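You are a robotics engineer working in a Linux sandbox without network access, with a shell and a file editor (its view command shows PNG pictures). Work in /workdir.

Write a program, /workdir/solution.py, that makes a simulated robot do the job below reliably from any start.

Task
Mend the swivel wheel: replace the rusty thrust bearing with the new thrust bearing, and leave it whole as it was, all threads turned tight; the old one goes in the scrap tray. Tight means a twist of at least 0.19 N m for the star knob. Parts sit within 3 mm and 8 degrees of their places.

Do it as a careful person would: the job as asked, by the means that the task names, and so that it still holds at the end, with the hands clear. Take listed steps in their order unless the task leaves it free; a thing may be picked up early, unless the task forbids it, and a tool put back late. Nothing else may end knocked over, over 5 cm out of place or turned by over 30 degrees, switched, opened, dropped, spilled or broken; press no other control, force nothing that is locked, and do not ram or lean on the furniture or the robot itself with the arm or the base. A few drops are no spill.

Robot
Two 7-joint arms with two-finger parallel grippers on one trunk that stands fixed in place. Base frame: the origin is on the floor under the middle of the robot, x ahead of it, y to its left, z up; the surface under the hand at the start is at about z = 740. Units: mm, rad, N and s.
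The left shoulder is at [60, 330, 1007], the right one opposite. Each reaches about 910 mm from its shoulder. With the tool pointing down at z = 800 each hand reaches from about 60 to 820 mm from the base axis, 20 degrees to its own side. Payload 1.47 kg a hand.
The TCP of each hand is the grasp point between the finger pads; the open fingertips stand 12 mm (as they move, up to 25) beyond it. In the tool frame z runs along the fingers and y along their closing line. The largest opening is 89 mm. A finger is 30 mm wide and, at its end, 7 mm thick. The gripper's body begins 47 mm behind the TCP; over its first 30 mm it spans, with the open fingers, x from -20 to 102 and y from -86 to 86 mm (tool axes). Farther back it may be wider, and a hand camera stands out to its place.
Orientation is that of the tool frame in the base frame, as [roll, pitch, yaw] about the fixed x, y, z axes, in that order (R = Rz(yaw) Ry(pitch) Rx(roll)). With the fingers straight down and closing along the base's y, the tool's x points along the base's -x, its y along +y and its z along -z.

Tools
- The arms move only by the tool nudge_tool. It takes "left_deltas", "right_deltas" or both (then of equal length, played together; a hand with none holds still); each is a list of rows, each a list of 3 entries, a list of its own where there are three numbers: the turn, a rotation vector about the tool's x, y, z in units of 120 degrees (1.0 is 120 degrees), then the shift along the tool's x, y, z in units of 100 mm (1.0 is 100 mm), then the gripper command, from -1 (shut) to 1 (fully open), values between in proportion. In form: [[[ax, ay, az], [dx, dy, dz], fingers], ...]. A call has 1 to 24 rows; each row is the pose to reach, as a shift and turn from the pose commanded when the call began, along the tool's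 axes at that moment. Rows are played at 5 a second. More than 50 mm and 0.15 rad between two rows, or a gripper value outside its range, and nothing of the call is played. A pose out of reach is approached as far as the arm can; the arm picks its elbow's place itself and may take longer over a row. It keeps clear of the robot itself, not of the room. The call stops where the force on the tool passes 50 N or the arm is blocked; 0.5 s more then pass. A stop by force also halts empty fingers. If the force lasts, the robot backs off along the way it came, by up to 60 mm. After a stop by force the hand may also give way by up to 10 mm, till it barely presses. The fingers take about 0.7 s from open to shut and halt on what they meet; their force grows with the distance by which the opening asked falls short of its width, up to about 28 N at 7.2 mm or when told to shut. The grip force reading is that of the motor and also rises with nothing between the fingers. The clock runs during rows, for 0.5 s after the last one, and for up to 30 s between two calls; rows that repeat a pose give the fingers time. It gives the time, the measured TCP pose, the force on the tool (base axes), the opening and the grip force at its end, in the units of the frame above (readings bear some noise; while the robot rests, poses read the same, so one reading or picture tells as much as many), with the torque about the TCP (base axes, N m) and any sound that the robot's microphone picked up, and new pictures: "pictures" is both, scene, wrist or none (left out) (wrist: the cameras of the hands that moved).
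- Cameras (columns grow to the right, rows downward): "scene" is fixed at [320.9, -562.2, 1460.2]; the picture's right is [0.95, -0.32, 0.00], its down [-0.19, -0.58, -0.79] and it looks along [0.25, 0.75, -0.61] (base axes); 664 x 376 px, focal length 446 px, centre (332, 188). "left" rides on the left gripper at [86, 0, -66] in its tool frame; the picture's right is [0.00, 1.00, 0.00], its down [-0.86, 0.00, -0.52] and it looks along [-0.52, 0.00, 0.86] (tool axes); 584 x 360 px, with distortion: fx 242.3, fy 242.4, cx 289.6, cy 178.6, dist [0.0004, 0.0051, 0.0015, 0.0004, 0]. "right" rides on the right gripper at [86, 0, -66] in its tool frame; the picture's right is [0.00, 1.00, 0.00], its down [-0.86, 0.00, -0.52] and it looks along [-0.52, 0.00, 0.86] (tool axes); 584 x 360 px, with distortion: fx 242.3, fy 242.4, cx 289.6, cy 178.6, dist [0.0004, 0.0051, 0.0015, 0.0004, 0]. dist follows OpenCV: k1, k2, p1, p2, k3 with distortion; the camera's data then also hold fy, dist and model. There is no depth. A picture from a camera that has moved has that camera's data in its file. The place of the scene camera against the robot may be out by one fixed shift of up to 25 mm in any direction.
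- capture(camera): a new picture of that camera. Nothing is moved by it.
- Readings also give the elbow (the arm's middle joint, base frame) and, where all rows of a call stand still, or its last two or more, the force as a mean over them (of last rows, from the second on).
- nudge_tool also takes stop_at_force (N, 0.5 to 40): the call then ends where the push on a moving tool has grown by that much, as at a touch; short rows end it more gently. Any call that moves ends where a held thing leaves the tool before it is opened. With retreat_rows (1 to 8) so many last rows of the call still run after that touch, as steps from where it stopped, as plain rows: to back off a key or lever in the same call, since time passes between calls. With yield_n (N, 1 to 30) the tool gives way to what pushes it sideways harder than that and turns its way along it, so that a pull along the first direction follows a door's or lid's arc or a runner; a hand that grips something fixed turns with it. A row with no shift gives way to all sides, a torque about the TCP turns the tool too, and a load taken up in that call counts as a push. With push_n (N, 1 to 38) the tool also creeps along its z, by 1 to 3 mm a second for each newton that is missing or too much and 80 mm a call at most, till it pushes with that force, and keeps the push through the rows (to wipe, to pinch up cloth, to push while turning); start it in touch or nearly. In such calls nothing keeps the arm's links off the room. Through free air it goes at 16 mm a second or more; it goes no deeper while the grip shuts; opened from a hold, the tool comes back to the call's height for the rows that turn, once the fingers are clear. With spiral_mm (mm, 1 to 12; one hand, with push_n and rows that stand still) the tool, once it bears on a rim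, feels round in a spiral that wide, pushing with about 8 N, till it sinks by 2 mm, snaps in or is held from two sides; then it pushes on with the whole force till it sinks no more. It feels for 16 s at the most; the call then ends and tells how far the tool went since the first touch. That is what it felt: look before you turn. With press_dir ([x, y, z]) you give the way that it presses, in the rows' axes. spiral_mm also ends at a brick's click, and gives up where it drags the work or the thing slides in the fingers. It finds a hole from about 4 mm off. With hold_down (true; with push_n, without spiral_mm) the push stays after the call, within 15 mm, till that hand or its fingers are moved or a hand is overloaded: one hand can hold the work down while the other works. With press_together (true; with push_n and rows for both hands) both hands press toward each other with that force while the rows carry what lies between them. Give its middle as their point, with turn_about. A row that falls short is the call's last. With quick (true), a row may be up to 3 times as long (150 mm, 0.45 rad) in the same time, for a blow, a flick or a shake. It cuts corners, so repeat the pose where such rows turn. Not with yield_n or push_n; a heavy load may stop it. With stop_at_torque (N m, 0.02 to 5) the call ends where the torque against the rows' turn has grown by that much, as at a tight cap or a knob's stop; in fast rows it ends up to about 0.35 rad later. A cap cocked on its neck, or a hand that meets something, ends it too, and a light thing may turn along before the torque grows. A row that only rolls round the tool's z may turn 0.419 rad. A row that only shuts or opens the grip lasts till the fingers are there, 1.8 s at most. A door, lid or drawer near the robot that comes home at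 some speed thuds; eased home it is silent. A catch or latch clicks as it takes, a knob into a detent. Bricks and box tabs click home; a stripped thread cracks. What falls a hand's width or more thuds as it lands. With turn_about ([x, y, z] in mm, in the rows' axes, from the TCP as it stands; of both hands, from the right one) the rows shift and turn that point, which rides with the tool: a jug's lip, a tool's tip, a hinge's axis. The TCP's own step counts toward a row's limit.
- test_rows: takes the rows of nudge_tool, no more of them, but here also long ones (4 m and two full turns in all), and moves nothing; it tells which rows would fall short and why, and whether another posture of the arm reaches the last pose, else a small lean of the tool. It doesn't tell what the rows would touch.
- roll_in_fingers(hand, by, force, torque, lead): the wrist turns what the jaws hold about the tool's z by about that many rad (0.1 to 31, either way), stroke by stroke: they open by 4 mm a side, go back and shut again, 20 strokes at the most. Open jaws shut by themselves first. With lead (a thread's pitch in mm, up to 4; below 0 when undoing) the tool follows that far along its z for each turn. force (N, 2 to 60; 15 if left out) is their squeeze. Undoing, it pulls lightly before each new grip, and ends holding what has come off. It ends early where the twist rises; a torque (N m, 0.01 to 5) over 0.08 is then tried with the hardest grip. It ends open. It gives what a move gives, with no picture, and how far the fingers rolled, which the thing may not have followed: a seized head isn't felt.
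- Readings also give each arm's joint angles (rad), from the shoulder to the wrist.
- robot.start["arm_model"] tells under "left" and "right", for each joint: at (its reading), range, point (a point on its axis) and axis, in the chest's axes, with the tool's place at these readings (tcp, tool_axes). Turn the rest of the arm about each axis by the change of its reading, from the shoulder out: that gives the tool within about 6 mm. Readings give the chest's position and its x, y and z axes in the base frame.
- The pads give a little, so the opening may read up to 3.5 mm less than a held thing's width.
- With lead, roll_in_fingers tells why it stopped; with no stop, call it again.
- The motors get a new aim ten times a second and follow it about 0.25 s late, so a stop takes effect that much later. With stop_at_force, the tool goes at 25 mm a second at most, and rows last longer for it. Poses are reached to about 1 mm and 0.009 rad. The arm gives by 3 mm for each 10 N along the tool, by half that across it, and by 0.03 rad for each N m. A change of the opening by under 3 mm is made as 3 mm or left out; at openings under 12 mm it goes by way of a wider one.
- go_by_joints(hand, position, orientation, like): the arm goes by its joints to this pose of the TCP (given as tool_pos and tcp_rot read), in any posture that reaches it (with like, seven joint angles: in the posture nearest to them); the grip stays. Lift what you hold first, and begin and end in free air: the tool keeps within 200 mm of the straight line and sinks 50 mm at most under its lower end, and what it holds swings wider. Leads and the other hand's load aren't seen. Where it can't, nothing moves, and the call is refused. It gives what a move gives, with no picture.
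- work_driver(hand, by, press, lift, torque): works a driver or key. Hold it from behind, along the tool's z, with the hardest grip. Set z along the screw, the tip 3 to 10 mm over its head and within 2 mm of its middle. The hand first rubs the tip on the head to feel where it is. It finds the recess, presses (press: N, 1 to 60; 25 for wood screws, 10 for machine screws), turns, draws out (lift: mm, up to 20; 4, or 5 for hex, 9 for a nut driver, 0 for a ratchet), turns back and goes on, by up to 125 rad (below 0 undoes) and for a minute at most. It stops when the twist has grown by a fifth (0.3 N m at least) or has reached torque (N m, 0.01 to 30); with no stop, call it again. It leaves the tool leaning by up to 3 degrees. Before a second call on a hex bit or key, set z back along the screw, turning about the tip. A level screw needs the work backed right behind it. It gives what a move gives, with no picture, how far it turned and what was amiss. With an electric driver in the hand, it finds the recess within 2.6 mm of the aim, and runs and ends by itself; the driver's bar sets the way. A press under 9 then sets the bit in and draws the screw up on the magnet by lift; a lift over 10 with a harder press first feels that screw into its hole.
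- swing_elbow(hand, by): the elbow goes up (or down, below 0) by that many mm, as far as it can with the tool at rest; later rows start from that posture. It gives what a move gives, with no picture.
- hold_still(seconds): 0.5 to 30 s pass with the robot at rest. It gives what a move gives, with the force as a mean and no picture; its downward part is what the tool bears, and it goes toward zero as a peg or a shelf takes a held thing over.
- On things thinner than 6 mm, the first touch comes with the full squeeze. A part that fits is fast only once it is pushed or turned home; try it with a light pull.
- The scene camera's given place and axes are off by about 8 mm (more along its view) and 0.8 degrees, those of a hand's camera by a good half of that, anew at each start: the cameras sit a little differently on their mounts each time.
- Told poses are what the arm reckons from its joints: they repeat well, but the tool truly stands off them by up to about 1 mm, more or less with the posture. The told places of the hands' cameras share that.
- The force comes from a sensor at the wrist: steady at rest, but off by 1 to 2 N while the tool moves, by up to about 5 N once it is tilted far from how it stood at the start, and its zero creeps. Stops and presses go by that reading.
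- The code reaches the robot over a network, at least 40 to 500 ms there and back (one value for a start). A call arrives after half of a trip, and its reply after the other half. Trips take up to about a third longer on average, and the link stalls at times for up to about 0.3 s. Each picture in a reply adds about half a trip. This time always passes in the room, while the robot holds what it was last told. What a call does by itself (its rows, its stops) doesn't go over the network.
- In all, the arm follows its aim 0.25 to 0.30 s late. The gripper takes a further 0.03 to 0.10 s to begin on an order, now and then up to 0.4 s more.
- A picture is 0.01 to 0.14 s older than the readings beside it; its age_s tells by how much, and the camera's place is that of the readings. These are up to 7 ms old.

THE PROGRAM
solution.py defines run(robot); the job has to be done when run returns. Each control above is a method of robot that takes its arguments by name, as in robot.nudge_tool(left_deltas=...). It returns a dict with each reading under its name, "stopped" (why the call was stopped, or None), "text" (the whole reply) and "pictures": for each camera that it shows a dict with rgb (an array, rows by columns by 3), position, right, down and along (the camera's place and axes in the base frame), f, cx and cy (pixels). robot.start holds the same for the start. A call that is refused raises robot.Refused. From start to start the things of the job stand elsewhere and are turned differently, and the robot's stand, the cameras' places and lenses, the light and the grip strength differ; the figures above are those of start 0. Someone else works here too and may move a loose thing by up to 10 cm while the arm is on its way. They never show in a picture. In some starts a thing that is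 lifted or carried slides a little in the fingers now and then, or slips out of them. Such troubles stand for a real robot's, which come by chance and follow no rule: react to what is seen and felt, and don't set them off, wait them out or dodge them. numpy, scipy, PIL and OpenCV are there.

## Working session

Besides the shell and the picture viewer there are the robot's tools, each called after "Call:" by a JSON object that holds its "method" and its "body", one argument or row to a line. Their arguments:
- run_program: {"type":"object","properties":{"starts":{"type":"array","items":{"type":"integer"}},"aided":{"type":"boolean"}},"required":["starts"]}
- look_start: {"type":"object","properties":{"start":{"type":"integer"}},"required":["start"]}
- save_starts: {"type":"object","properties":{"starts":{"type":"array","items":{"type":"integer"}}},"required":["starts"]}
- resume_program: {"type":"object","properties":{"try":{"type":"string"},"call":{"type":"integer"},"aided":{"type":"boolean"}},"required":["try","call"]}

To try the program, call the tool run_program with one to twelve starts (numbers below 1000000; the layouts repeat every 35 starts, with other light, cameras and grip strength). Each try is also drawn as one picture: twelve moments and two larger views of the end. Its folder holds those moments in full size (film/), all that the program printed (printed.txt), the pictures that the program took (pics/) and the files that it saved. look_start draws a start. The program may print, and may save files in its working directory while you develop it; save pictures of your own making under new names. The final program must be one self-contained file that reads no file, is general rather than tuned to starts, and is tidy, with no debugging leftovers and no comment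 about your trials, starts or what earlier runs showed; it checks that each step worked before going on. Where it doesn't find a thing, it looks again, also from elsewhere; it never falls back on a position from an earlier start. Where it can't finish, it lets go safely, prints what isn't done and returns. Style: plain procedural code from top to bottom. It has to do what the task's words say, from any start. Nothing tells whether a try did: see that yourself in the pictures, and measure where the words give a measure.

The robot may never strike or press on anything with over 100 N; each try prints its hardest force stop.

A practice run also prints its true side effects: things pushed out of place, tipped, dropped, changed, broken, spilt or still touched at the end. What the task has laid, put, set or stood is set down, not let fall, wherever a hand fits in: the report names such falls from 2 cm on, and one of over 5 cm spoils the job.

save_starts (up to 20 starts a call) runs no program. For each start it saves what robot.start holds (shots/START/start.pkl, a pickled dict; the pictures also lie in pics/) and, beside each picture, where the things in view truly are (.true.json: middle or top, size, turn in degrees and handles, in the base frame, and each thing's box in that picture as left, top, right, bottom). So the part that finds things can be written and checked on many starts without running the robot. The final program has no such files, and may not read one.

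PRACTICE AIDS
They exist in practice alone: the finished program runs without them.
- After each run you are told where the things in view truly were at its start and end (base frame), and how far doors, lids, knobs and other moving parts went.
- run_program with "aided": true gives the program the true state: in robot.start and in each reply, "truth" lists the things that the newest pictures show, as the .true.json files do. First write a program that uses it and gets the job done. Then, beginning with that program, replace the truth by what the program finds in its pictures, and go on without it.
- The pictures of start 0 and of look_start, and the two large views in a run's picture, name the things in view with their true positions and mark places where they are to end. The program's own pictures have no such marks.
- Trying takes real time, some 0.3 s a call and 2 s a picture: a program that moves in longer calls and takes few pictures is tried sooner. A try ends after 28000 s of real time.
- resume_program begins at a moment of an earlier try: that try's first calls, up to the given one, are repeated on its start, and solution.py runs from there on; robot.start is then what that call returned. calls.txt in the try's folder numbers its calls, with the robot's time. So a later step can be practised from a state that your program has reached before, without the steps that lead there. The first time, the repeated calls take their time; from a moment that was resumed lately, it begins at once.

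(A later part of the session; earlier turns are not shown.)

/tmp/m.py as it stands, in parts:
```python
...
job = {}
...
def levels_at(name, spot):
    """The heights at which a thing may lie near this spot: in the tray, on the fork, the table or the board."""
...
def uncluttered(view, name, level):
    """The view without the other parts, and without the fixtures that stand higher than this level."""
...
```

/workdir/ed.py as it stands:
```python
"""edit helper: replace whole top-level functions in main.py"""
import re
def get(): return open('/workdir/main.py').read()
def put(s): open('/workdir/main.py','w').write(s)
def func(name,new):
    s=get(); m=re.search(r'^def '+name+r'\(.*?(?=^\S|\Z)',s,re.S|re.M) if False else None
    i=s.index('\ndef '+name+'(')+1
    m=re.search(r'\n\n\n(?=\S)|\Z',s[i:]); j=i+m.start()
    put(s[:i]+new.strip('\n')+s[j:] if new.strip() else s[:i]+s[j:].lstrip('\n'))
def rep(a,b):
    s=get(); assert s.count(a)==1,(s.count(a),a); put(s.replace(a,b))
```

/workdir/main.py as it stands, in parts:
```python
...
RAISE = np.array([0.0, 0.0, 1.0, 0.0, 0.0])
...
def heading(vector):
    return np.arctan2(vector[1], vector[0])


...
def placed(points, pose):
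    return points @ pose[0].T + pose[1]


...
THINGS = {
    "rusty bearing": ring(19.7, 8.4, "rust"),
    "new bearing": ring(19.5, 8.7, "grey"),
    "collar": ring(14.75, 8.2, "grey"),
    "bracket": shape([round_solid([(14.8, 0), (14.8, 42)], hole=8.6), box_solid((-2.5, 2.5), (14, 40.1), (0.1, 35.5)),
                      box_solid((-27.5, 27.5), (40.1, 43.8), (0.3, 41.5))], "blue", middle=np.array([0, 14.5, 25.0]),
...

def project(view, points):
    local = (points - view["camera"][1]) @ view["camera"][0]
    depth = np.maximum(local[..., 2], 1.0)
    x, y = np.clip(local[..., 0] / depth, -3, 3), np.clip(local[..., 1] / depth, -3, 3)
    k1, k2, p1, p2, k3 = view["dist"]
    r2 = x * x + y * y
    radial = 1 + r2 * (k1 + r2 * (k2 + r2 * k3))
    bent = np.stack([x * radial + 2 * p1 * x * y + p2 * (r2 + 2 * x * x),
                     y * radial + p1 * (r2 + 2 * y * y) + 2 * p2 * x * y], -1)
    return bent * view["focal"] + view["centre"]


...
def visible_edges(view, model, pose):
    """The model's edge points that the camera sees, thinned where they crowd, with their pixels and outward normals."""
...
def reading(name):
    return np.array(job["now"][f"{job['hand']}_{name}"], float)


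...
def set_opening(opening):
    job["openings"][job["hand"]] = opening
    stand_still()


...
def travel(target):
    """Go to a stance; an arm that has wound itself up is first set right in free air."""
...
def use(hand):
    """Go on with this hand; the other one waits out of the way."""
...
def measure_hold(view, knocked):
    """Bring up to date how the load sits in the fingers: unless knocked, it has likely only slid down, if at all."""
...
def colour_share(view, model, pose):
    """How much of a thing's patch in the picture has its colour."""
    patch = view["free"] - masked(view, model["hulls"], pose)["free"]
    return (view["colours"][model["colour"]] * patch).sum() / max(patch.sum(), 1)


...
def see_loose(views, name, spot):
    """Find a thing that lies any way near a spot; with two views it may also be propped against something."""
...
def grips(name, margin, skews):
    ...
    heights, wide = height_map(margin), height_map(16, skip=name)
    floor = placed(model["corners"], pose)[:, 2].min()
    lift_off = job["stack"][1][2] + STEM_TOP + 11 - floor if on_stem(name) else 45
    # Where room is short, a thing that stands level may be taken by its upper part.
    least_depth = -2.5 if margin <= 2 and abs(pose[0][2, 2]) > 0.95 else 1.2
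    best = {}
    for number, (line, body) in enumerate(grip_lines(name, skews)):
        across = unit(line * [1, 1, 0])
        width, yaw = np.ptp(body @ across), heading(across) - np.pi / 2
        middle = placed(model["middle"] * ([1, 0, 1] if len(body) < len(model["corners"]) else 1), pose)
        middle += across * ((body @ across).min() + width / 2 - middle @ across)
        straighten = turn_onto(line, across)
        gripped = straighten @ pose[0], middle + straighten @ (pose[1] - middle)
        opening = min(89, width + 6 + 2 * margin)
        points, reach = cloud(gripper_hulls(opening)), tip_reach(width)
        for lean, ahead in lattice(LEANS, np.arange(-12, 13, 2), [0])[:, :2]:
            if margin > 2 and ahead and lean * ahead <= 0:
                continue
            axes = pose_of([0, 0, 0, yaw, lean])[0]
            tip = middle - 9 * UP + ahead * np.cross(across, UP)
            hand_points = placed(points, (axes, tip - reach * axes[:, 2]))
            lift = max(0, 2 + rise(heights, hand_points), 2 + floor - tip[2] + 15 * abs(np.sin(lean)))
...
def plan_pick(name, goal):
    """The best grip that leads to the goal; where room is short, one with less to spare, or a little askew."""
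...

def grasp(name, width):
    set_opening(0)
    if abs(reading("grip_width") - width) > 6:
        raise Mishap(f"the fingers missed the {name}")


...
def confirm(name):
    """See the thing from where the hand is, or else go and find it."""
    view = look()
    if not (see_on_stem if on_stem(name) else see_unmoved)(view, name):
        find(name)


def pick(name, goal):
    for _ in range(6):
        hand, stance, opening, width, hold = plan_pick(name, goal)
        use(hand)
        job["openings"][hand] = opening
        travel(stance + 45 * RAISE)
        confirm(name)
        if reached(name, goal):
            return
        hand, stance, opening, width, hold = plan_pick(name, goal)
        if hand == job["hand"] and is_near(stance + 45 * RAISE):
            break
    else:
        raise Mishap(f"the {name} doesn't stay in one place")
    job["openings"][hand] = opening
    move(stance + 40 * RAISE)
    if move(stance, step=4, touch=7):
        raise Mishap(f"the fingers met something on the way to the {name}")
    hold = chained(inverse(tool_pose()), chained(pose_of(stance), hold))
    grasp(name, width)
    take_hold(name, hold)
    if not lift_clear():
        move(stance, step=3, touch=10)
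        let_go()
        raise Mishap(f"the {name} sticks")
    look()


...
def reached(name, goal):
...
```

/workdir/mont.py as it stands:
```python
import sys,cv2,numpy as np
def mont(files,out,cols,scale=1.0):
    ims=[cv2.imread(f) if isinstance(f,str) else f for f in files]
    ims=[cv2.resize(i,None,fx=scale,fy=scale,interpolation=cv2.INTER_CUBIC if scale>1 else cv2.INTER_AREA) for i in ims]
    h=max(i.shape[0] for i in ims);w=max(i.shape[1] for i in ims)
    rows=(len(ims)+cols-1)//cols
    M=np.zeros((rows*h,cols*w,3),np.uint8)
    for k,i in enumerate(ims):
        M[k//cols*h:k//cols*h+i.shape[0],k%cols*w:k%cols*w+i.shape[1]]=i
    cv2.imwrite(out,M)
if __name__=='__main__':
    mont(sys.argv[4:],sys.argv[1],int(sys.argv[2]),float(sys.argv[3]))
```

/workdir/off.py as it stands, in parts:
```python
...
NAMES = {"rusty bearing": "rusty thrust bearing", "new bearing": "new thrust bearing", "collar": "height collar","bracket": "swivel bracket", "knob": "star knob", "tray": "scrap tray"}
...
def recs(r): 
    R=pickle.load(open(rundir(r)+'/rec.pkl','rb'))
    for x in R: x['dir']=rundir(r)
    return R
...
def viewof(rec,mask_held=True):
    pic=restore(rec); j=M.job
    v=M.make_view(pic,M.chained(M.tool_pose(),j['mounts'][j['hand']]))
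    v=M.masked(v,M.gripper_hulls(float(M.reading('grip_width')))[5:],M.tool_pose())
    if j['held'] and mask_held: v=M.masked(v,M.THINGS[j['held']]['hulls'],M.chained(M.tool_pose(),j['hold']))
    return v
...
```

```bash
cd /workdir && cat > /tmp/t31.py <<'EOF'
import sys; sys.path.insert(0,'/workdir')
from off import *
R=recs('037_start591')
last=None
for r in R:
    t=r['truth'].get('star knob'); c=t and t['centre']
    if c!=last: print(r['pic'][0], r['f'], 'knob', c); last=c
    if r['pic'][0]>170: break
r=[r for r in R if r['f']=='see_unmoved' and r['pic'][0]==140][0]
v=viewof(r); n='bracket'; lv=M.levels_at(n,M.job['traces'][n]); u=M.uncluttered(v,n,lv[0])
a=v['rgb'][...,::-1].astype(np.uint8); b=(a*(0.25+0.75*u['free'][...,None])).astype(np.uint8)
cv2.imwrite('/tmp/a.png',np.hstack([a,b])); print(v['camera'][1], u['free'].mean())
EOF
python3 /tmp/t31.py; grep -n "INJECTED" runs/037_start591/log.txt runs/037_start580/log.txt
```

```text
18 see_loose knob [625.0, 0.0, 945.0]
39 measure_hold knob [624.0, 1.0, 976.0]
42 measure_hold knob [439.0, -2.0, 799.0]
48 see_unmoved knob [440.0, -1.0, 753.0]
86 see_on_stem knob [305.0, -410.0, 17.0]
[538.1 -50.5 827.9] 0.0
runs/037_start591/log.txt:99: 60  296.4     INJECTED DROP collar 1
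runs/037_start591/log.txt:136: 80  332.5     INJECTED DROP bracket 1
runs/037_start580/log.txt:163:109  414.8     INJECTED DROP bracket 5
runs/037_start580/log.txt:260:164  529.1     INJECTED DROP new bearing 1
```

View /tmp/a.png

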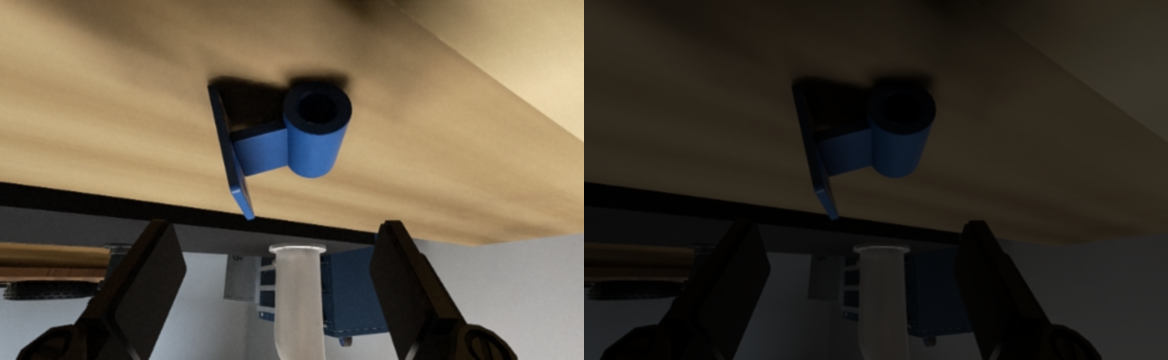

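```bash
cd /workdir && python3 - <<'EOF'
from ed import *
func("project", '''def project(view, points):
    local = (points - view["camera"][1]) @ view["camera"][0]
    straight = local[..., :2] / np.maximum(local[..., 2:], 1.0)
    x, y = np.clip(straight[..., 0], -2, 2), np.clip(straight[..., 1], -2, 2)
    k1, k2, p1, p2, k3 = view["dist"]
    r2 = x * x + y * y
    radial = r2 * (k1 + r2 * (k2 + r2 * k3))
    bend = np.stack([x * radial + 2 * p1 * x * y + p2 * (r2 + 2 * x * x),
                     y * radial + p1 * (r2 + 2 * y * y) + 2 * p2 * x * y], -1)
    return (straight + bend) * view["focal"] + view["centre"]
''')
func("masked", '''def before_camera(view, corners):
    """The corners of so much of a convex body as lies in front of the camera."""
    depth = (corners - view["camera"][1]) @ view["camera"][0][:, 2] - 15
    front, back = depth > 0, depth <= 0
    share = depth[front, None] / (depth[front, None] - depth[back])
    cuts = corners[front, None] + share[..., None] * (corners[back] - corners[front, None])
    return np.vstack([corners[front], cuts.reshape(-1, 3)])


def masked(view, hulls, pose):
    """The view without what these convex bodies cover."""
    cover = np.zeros(view["free"].shape, np.uint8)
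    for hull in hulls:
        pixels = project(view, before_camera(view, placed(hull, pose)))
        if len(pixels):
            cv2.fillConvexPoly(cover, cv2.convexHull(np.round(pixels).astype(np.int32)), 1)
    return {**view, "free": view["free"] * (1 - cv2.dilate(cover, np.ones((5, 5), np.uint8)))}
''')
rep('''        width, yaw = np.ptp(body @ across), heading(across) - np.pi / 2
''', '''        width, span, yaw = np.ptp(body @ line), np.ptp(body @ across), heading(across) - np.pi / 2
''')
rep("((body @ across).min() + width / 2 - middle @ across)", "((body @ across).min() + span / 2 - middle @ across)")
rep("opening = min(89, width + 6 + 2 * margin)", "opening = min(89, span + 6 + 2 * margin)")
rep('''def grasp(name, width):
    set_opening(0)
    if abs(reading("grip_width") - width) > 6:
''', '''def grasp(name, width):
    """Shut the fingers on a thing of this width; one that stays aslant reads wider."""
    set_opening(0)
    if not -6 < reading("grip_width") - width < 11:
''')
rep('''def pick(name, goal):
    for _ in range(6):
        hand, stance, opening, width, hold = plan_pick(name, goal)
        use(hand)
        job["openings"][hand] = opening
        travel(stance + 45 * RAISE)
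        confirm(name)
        if reached(name, goal):
            return
''', '''def pick(name, goal):
    """Take a thing, once it has been seen from above its grip, or twice running in the same place."""
    steady = 0
    for _ in range(6):
        hand, stance, opening, width, hold = plan_pick(name, goal)
        use(hand)
        job["openings"][hand] = opening
        travel(stance + 45 * RAISE)
        if steady == 2:
            break
        spot = job["traces"][name]
        confirm(name)
        steady = steady + 1 if np.linalg.norm(job["traces"][name] - spot) < 3 else 0
        if reached(name, goal):
            return
''')
EOF
awk 'length>120' main.py; python3 /tmp/t31.py | tail -1
cat > t32.py <<'EOF'
"""old vs new module on recorded see_* / hold calls: t32.py OLD RUNPREFIX..."""
import sys, importlib, glob, copy, numpy as np, cv2, multiprocessing as mp
import off, main as NEW
OLD=importlib.import_module(sys.argv[1])
def result(M,R,i):
    off.M=M; r=R[i]
    if r['f']=='measure_hold':
        v=off.viewof(r,False); M.measure_hold(v,*r['args']); return True,M.placed(M.THINGS[M.job['held']]['middle'],M.job['hold'])
    vs=[off.viewof([q for q in R[:i] if q['f']=='see_loose'][-1])] if r.get('nviews')==2 else []
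    v=off.viewof(r); n=r['args'][0]
    ok=getattr(M,r['f'])(vs+[v] if r['f']=='see_loose' else v,*r['args'])
    return ok,(M.job['traces'][n].copy() if ok else None)
def one(d):
    R=off.recs(d); out=[]; n=0
    for i,r in enumerate(R):
        if r['pic'][0]>330: break
        a,b=result(OLD,R,i),result(NEW,R,i); n+=1
        if a[0]!=b[0] or (a[0] and np.linalg.norm(a[1]-b[1])>1):
            name=r['args'][0] if r['f']!='measure_hold' else r['job']['held']; t=r['truth'].get(off.NAMES[name])
            out.append(f"{d} {r['pic'][0]} {r['f']} {name} old {a[1]} new {b[1]} true {t and t['centre']}")
    return out+[f'{d}: {n} compared']
cv2.setNumThreads(1)
with mp.Pool(2) as P:
    for o in P.imap(one,[d[5:] for a in sys.argv[2:] for d in sorted(glob.glob(f'runs/{a}*'))]): print('\n'.join(o),flush=True)
EOF
export OMP_NUM_THREADS=1; timeout 570 python3 t32.py main_v10 037 2>&1 | cut -c1-170 | tail -60
```

```text
[538.1 -50.5 827.9] 0.78115964
037_start580: 55 compared
037_start584: 62 compared
037_start585 183 see_unmoved tray old [ 628.6 -221.7  767.5] new [ 629.  -226.3  765.5] true [625.0, -225.0, 766.0]
037_start585: 58 compared
037_start586 323 see_loose knob old None new [676.6 111.1 774.7] true [294.0, 112.0, 753.0]
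037_start586: 69 compared
037_start587: 45 compared
037_start588: 49 compared
037_start589: 44 compared
037_start590: 41 compared
037_start591 140 see_unmoved bracket old None new [450.6 -95.8 760.1] true [448.0, -98.0, 759.0]
037_start591 151 see_unmoved bracket old None new [450.6 -95.9 759.9] true [448.0, -98.0, 759.0]
037_start591 161 see_unmoved bracket old None new [450.8 -95.9 760.1] true [448.0, -98.0, 759.0]
037_start591 171 see_unmoved bracket old None new [450.8 -95.7 760.1] true [448.0, -98.0, 759.0]
037_start591 181 see_unmoved bracket old None new [451.  -95.7 760.1] true [448.0, -98.0, 759.0]
037_start591 191 see_unmoved bracket old None new [450.8 -95.8 760.2] true [448.0, -98.0, 759.0]
037_start591 210 see_unmoved bracket old None new [450.7 -95.9 760. ] true [448.0, -98.0, 759.0]
037_start591 220 see_unmoved bracket old None new [450.9 -95.9 760.1] true [448.0, -98.0, 759.0]
037_start591 230 see_unmoved bracket old None new [450.9 -95.8 760.2] true [448.0, -98.0, 759.0]
037_start591 240 see_unmoved bracket old None new [450.8 -95.9 760.1] true [448.0, -98.0, 759.0]
037_start591 250 see_unmoved bracket old None new [450.7 -96.1 760. ] true [448.0, -98.0, 759.0]
037_start591 260 see_unmoved bracket old None new [450.6 -95.8 760.2] true [448.0, -98.0, 759.0]
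037_start591 279 see_unmoved bracket old None new [450.9 -96.  760.3] true [448.0, -98.0, 759.0]
037_start591 289 see_unmoved bracket old None new [450.9 -95.7 760.4] true [448.0, -98.0, 759.0]
037_start591 300 see_unmoved bracket old None new [450.5 -95.8 759.8] true [448.0, -98.0, 759.0]
037_start591 310 see_unmoved bracket old None new [450.9 -95.8 760.2] true [448.0, -98.0, 759.0]
037_start591 320 see_unmoved bracket old None new [450.7 -96.  760.3] true [448.0, -98.0, 759.0]
037_start591: 80 compared
037_start592: 59 compared
037_start593: 59 compared
037_start594 33 see_loose new bearing old [613.9 175.  760.2] new None true [614.0, 175.0, 758.0]
037_start594: 51 compared
```

```bash
cd /workdir; grep -E "accept|note" runs/037_start586/log.txt | awk '$1>=300 && $1<=345' | cut -c1-160; echo; grep -E "accept|note" runs/037_start594/log.txt | awk '$1>=26 && $1<=40' | cut -c1-160
cat > /tmp/t33.py <<'EOF'
import sys; sys.path.insert(0,'/workdir')
import off, main as NEW, main_v10 as OLD, numpy as np, cv2
rows=[]
for d,c in (('037_start586',323),('037_start594',33)):
    R=off.recs(d); i=[i for i,r in enumerate(R) if r['pic'][0]==c and r['f']=='see_loose'][0]; r=R[i]; ims=[]
    for M in (OLD,NEW):
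        off.M=M; S=[]; sk=M.seek
        def seek(*a): q=sk(*a); S.append(round(q[1],2)); return q
        M.seek=seek
        vs=[off.viewof([q for q in R[:i] if q['f']=='see_loose'][-1])] if r.get('nviews')==2 else []
        v=off.viewof(r); n,spot=r['args']; u=M.uncluttered(v,n,M.levels_at(n,spot)[0])
        ok=M.see_loose(vs+[v],n,spot); M.seek=sk
        col=ok and [round(float(M.colour_share(M.uncluttered(w,n,M.levels_at(n,spot)[0]),M.THINGS[n],M.job['places'][n])),2) for w in vs+[v]]
        print(d,M.__name__,r['nviews'],ok,S,col,spot)
        a=(v['rgb'][...,::-1]*(0.4+0.6*u['free'][...,None])).astype(np.uint8)
        if ok:
            for x,y in M.visible_edges(v,M.THINGS[n],M.job['places'][n])[1]: cv2.circle(a,(int(x),int(y)),1,(0,255,0),-1)
        ims.append(a)
    rows.append(np.hstack(ims))
cv2.imwrite('/tmp/a.png',np.vstack(rows))
EOF
python3 /tmp/t33.py
```

```text
300  738.4     = note knob at [670.   97.1 776.8] tilt 90 ERR [376.  -14.9  23.8] ttilt 0 [0.21, 0.26, 0.08, 0.53] (0.0s)
300  738.4     = accept knob True x1 share 0.53 col 0.62  (0.0s)
302  743.5     = accept knob False x2 share 0.41 col 0.56 at [670.6 109.1 776.2] tilt 90 ERR [376.6  -2.9  23.2] ttilt 0 (0.0s)
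306  754.6     = accept knob False x1 share 0.25 col 0.44 at [561.5 -89.1 774. ] tilt 50 ERR [ 267.5 -201.1   21. ] ttilt 0 (0.0s)
311  761.7     = note knob at [670.5  98.1 776.1] tilt 90 ERR [376.5 -13.9  23.1] ttilt 0 [0.41, 0.42, 0.25, 0.46] (0.0s)
311  761.7     = accept knob True x1 share 0.46 col 0.68  (0.0s)
313  767.5     = note knob at [670.5 101.4 776.1] tilt 90 ERR [376.5 -10.6  23.1] ttilt 0 [0.46, 0.52] (0.0s)
313  767.5     = accept knob True x2 share 0.46 col 0.63  (0.0s)
318  782.0     = accept knob False x1 share 0.17 col 0.05 at [625.5  99.4 946.1] tilt 0 ERR [331.5 -12.6 193.1] ttilt 0 (0.0s)
323  790.1     = accept knob False x1 share 0.11 col 0.25 at [661.4 129.8 776.2] tilt 90 ERR [367.4  17.8  23.2] ttilt 0 (0.0s)
329  799.1     = accept knob False x1 share 0.27 col 0.71 at [669.4 -70.9 776.1] tilt 90 ERR [ 375.4 -182.9   23.1] ttilt 0 (0.0s)
332  806.4     = note knob at [633.1  58.2 879.2] tilt 0 ERR [339.1 -53.8 126.2] ttilt 0 [0.22, 0.11, 0.27, 0.41] (0.0s)
332  806.4     = accept knob True x1 share 0.41 col 0.91  (0.0s)
334  811.8     = accept knob False x2 share 0.22 col 0.60 at [634.8  48.6 889.8] tilt 90 ERR [340.8 -63.4 136.8] ttilt 0 (0.0s)
336  820.1     = accept knob False x1 share 0.19 col 0.07 at [626.5 100.7 946.2] tilt 0 ERR [332.5 -11.3 193.2] ttilt 0 (0.0s)
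341  829.4     = note knob at [294.4 113.4 753.8] tilt 0 ERR [0.4 1.4 0.8] ttilt 0 [0.19, 0.2, 0.22, 0.94] (0.0s)
341  829.4     = accept knob True x1 share 0.94 col 0.87  (0.0s)
343  835.4     = note knob at [293.7 113.1 754.9] tilt 0 ERR [-0.3  1.1  1.9] ttilt 0 [0.75] (0.0s)
343  835.4     = accept knob True x2 share 0.75 col 0.86  (0.0s)
345  840.7     = note knob at [292.4 113.5 753.5] tilt 0 ERR [-1.6  1.5  0.5] ttilt 0 [0.86] (0.0s)

 31   52.5     = note new bearing at [614.  174.5 759.5] tilt 0 ERR [ 0.  -0.5  1.5] ttilt 0 [0.61] (0.0s)
 31   52.5     = accept new bearing True x1 share 0.61 col 0.42  (0.0s)
 33   56.1     = note new bearing at [613.9 175.  760.2] tilt 0 ERR [-0.1  0.   2.2] ttilt 0 [0.57, 0.61] (0.0s)
 33   56.1     = accept new bearing True x2 share 0.57 col 0.53  (0.0s)
037_start586 main_v10 1 False [0.11] False [674.  130.  766.3]
037_start586 main 1 True [0.47] [0.67] [674.  130.  766.3]
037_start594 main_v10 2 True [0.57, 0.61] [0.41, 0.65] [614.  174.5 759.5]
037_start594 main 2 False [0.41, 0.52] False [614.  174.5 759.5]
```

View /tmp/a.png

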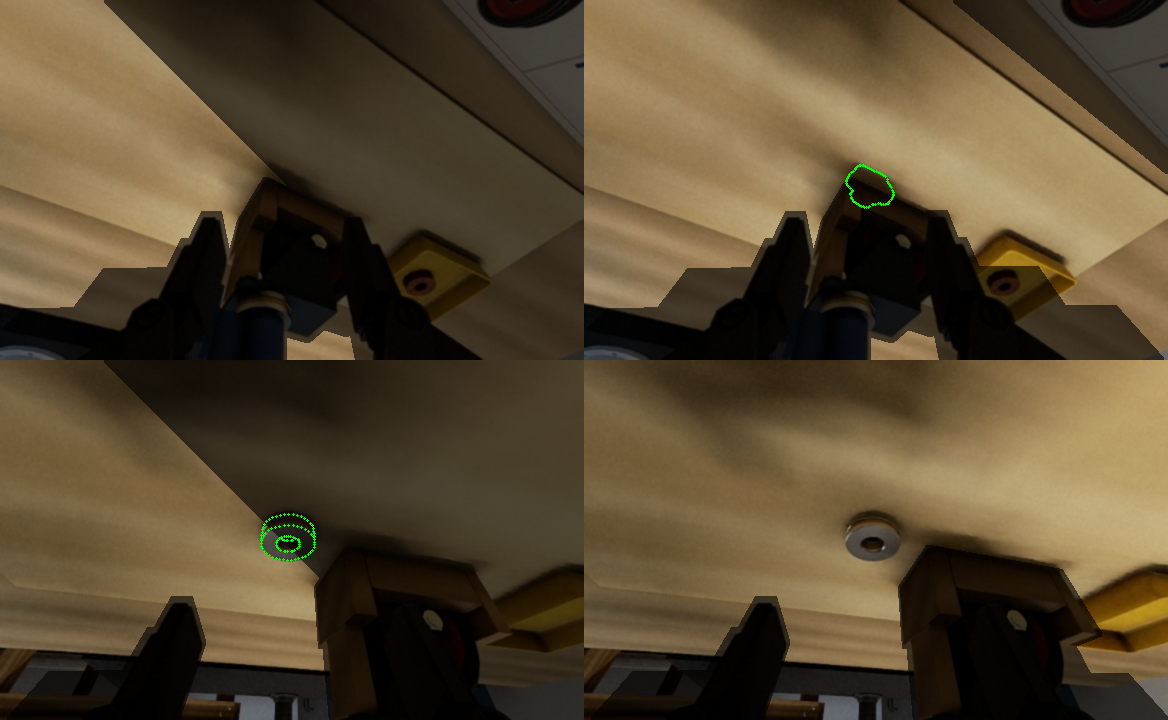

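```bash
cd /workdir && ls && wc -l main.py && diff main.py main_v10.py | head -150
```

```text
dbg.py
dev.py
dims.py
e1.py
e2.py
e3.py
e4.py
e5.py
e6.py
e7.py
ed.py
edge.py
inj.py
last.sh
lib0.py
main.py
main_v10.py
main_v3.py
main_v5.py
main_v6.py
main_v7.py
main_v7b.py
main_v8.py
main_v9.py
mk.sh
mkres.sh
mont.py
mounts.pkl
off.py
onstem.pkl
p1.py
p2.py
p3.py
p4.py
p5.py
p6.py
pics
probe374.py
res374.py
res545.py
runs
s1.txt
s2.txt
shots
sim.py
sim2.py
sim3.py
sm.sh
solution.py
start0
summ.py
t1.py
t10.py
t11.py
t12.py
t13.py
t14.py
t15.py
t16.py
t17.py
t18.py
t19.py
t2.py
t20.py
t21.py
t22.py
t23.py
t24.py
t25.py
t26.py
t27.py
t3.py
t30.py
t32.py
t4.py
t5.py
t6.py
t7.py
t8.py
t9.py
v
vis.py
x1.py
x2.py
1438 main.py
279,280c279,280
<     straight = local[..., :2] / np.maximum(local[..., 2:], 1.0)
<     x, y = np.clip(straight[..., 0], -2, 2), np.clip(straight[..., 1], -2, 2)
---
>     depth = np.maximum(local[..., 2], 1.0)
>     x, y = np.clip(local[..., 0] / depth, -3, 3), np.clip(local[..., 1] / depth, -3, 3)
283,284c283,284
<     radial = r2 * (k1 + r2 * (k2 + r2 * k3))
<     bend = np.stack([x * radial + 2 * p1 * x * y + p2 * (r2 + 2 * x * x),
---
>     radial = 1 + r2 * (k1 + r2 * (k2 + r2 * k3))
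>     bent = np.stack([x * radial + 2 * p1 * x * y + p2 * (r2 + 2 * x * x),
286c286
<     return (straight + bend) * view["focal"] + view["centre"]
---
>     return bent * view["focal"] + view["centre"]
296,304d295
< def before_camera(view, corners):
<     """The corners of so much of a convex body as lies in front of the camera."""
<     depth = (corners - view["camera"][1]) @ view["camera"][0][:, 2] - 15
<     front, back = depth > 0, depth <= 0
<     share = depth[front, None] / (depth[front, None] - depth[back])
<     cuts = corners[front, None] + share[..., None] * (corners[back] - corners[front, None])
<     return np.vstack([corners[front], cuts.reshape(-1, 3)])
< 
< 
309,311c300
<         pixels = project(view, before_camera(view, placed(hull, pose)))
<         if len(pixels):
<             cv2.fillConvexPoly(cover, cv2.convexHull(np.round(pixels).astype(np.int32)), 1)
---
>         cv2.fillConvexPoly(cover, cv2.convexHull(np.round(project(view, placed(hull, pose))).astype(np.int32)), 1)
1046c1035
<         width, span, yaw = np.ptp(body @ line), np.ptp(body @ across), heading(across) - np.pi / 2
---
>         width, yaw = np.ptp(body @ across), heading(across) - np.pi / 2
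1048c1037
<         middle += across * ((body @ across).min() + span / 2 - middle @ across)
---
>         middle += across * ((body @ across).min() + width / 2 - middle @ across)
1051c1040
<         opening = min(89, span + 6 + 2 * margin)
---
>         opening = min(89, width + 6 + 2 * margin)
1137d1125
<     """Shut the fingers on a thing of this width; one that stays aslant reads wider."""
1139c1127
<     if not -6 < reading("grip_width") - width < 11:
---
>     if abs(reading("grip_width") - width) > 6:
1164,1165d1151
<     """Take a thing, once it has been seen from above its grip, or twice running in the same place."""
<     steady = 0
1171,1173d1156
<         if steady == 2:
<             break
<         spot = job["traces"][name]
1175d1157
<         steady = steady + 1 if np.linalg.norm(job["traces"][name] - spot) < 3 else 0
```

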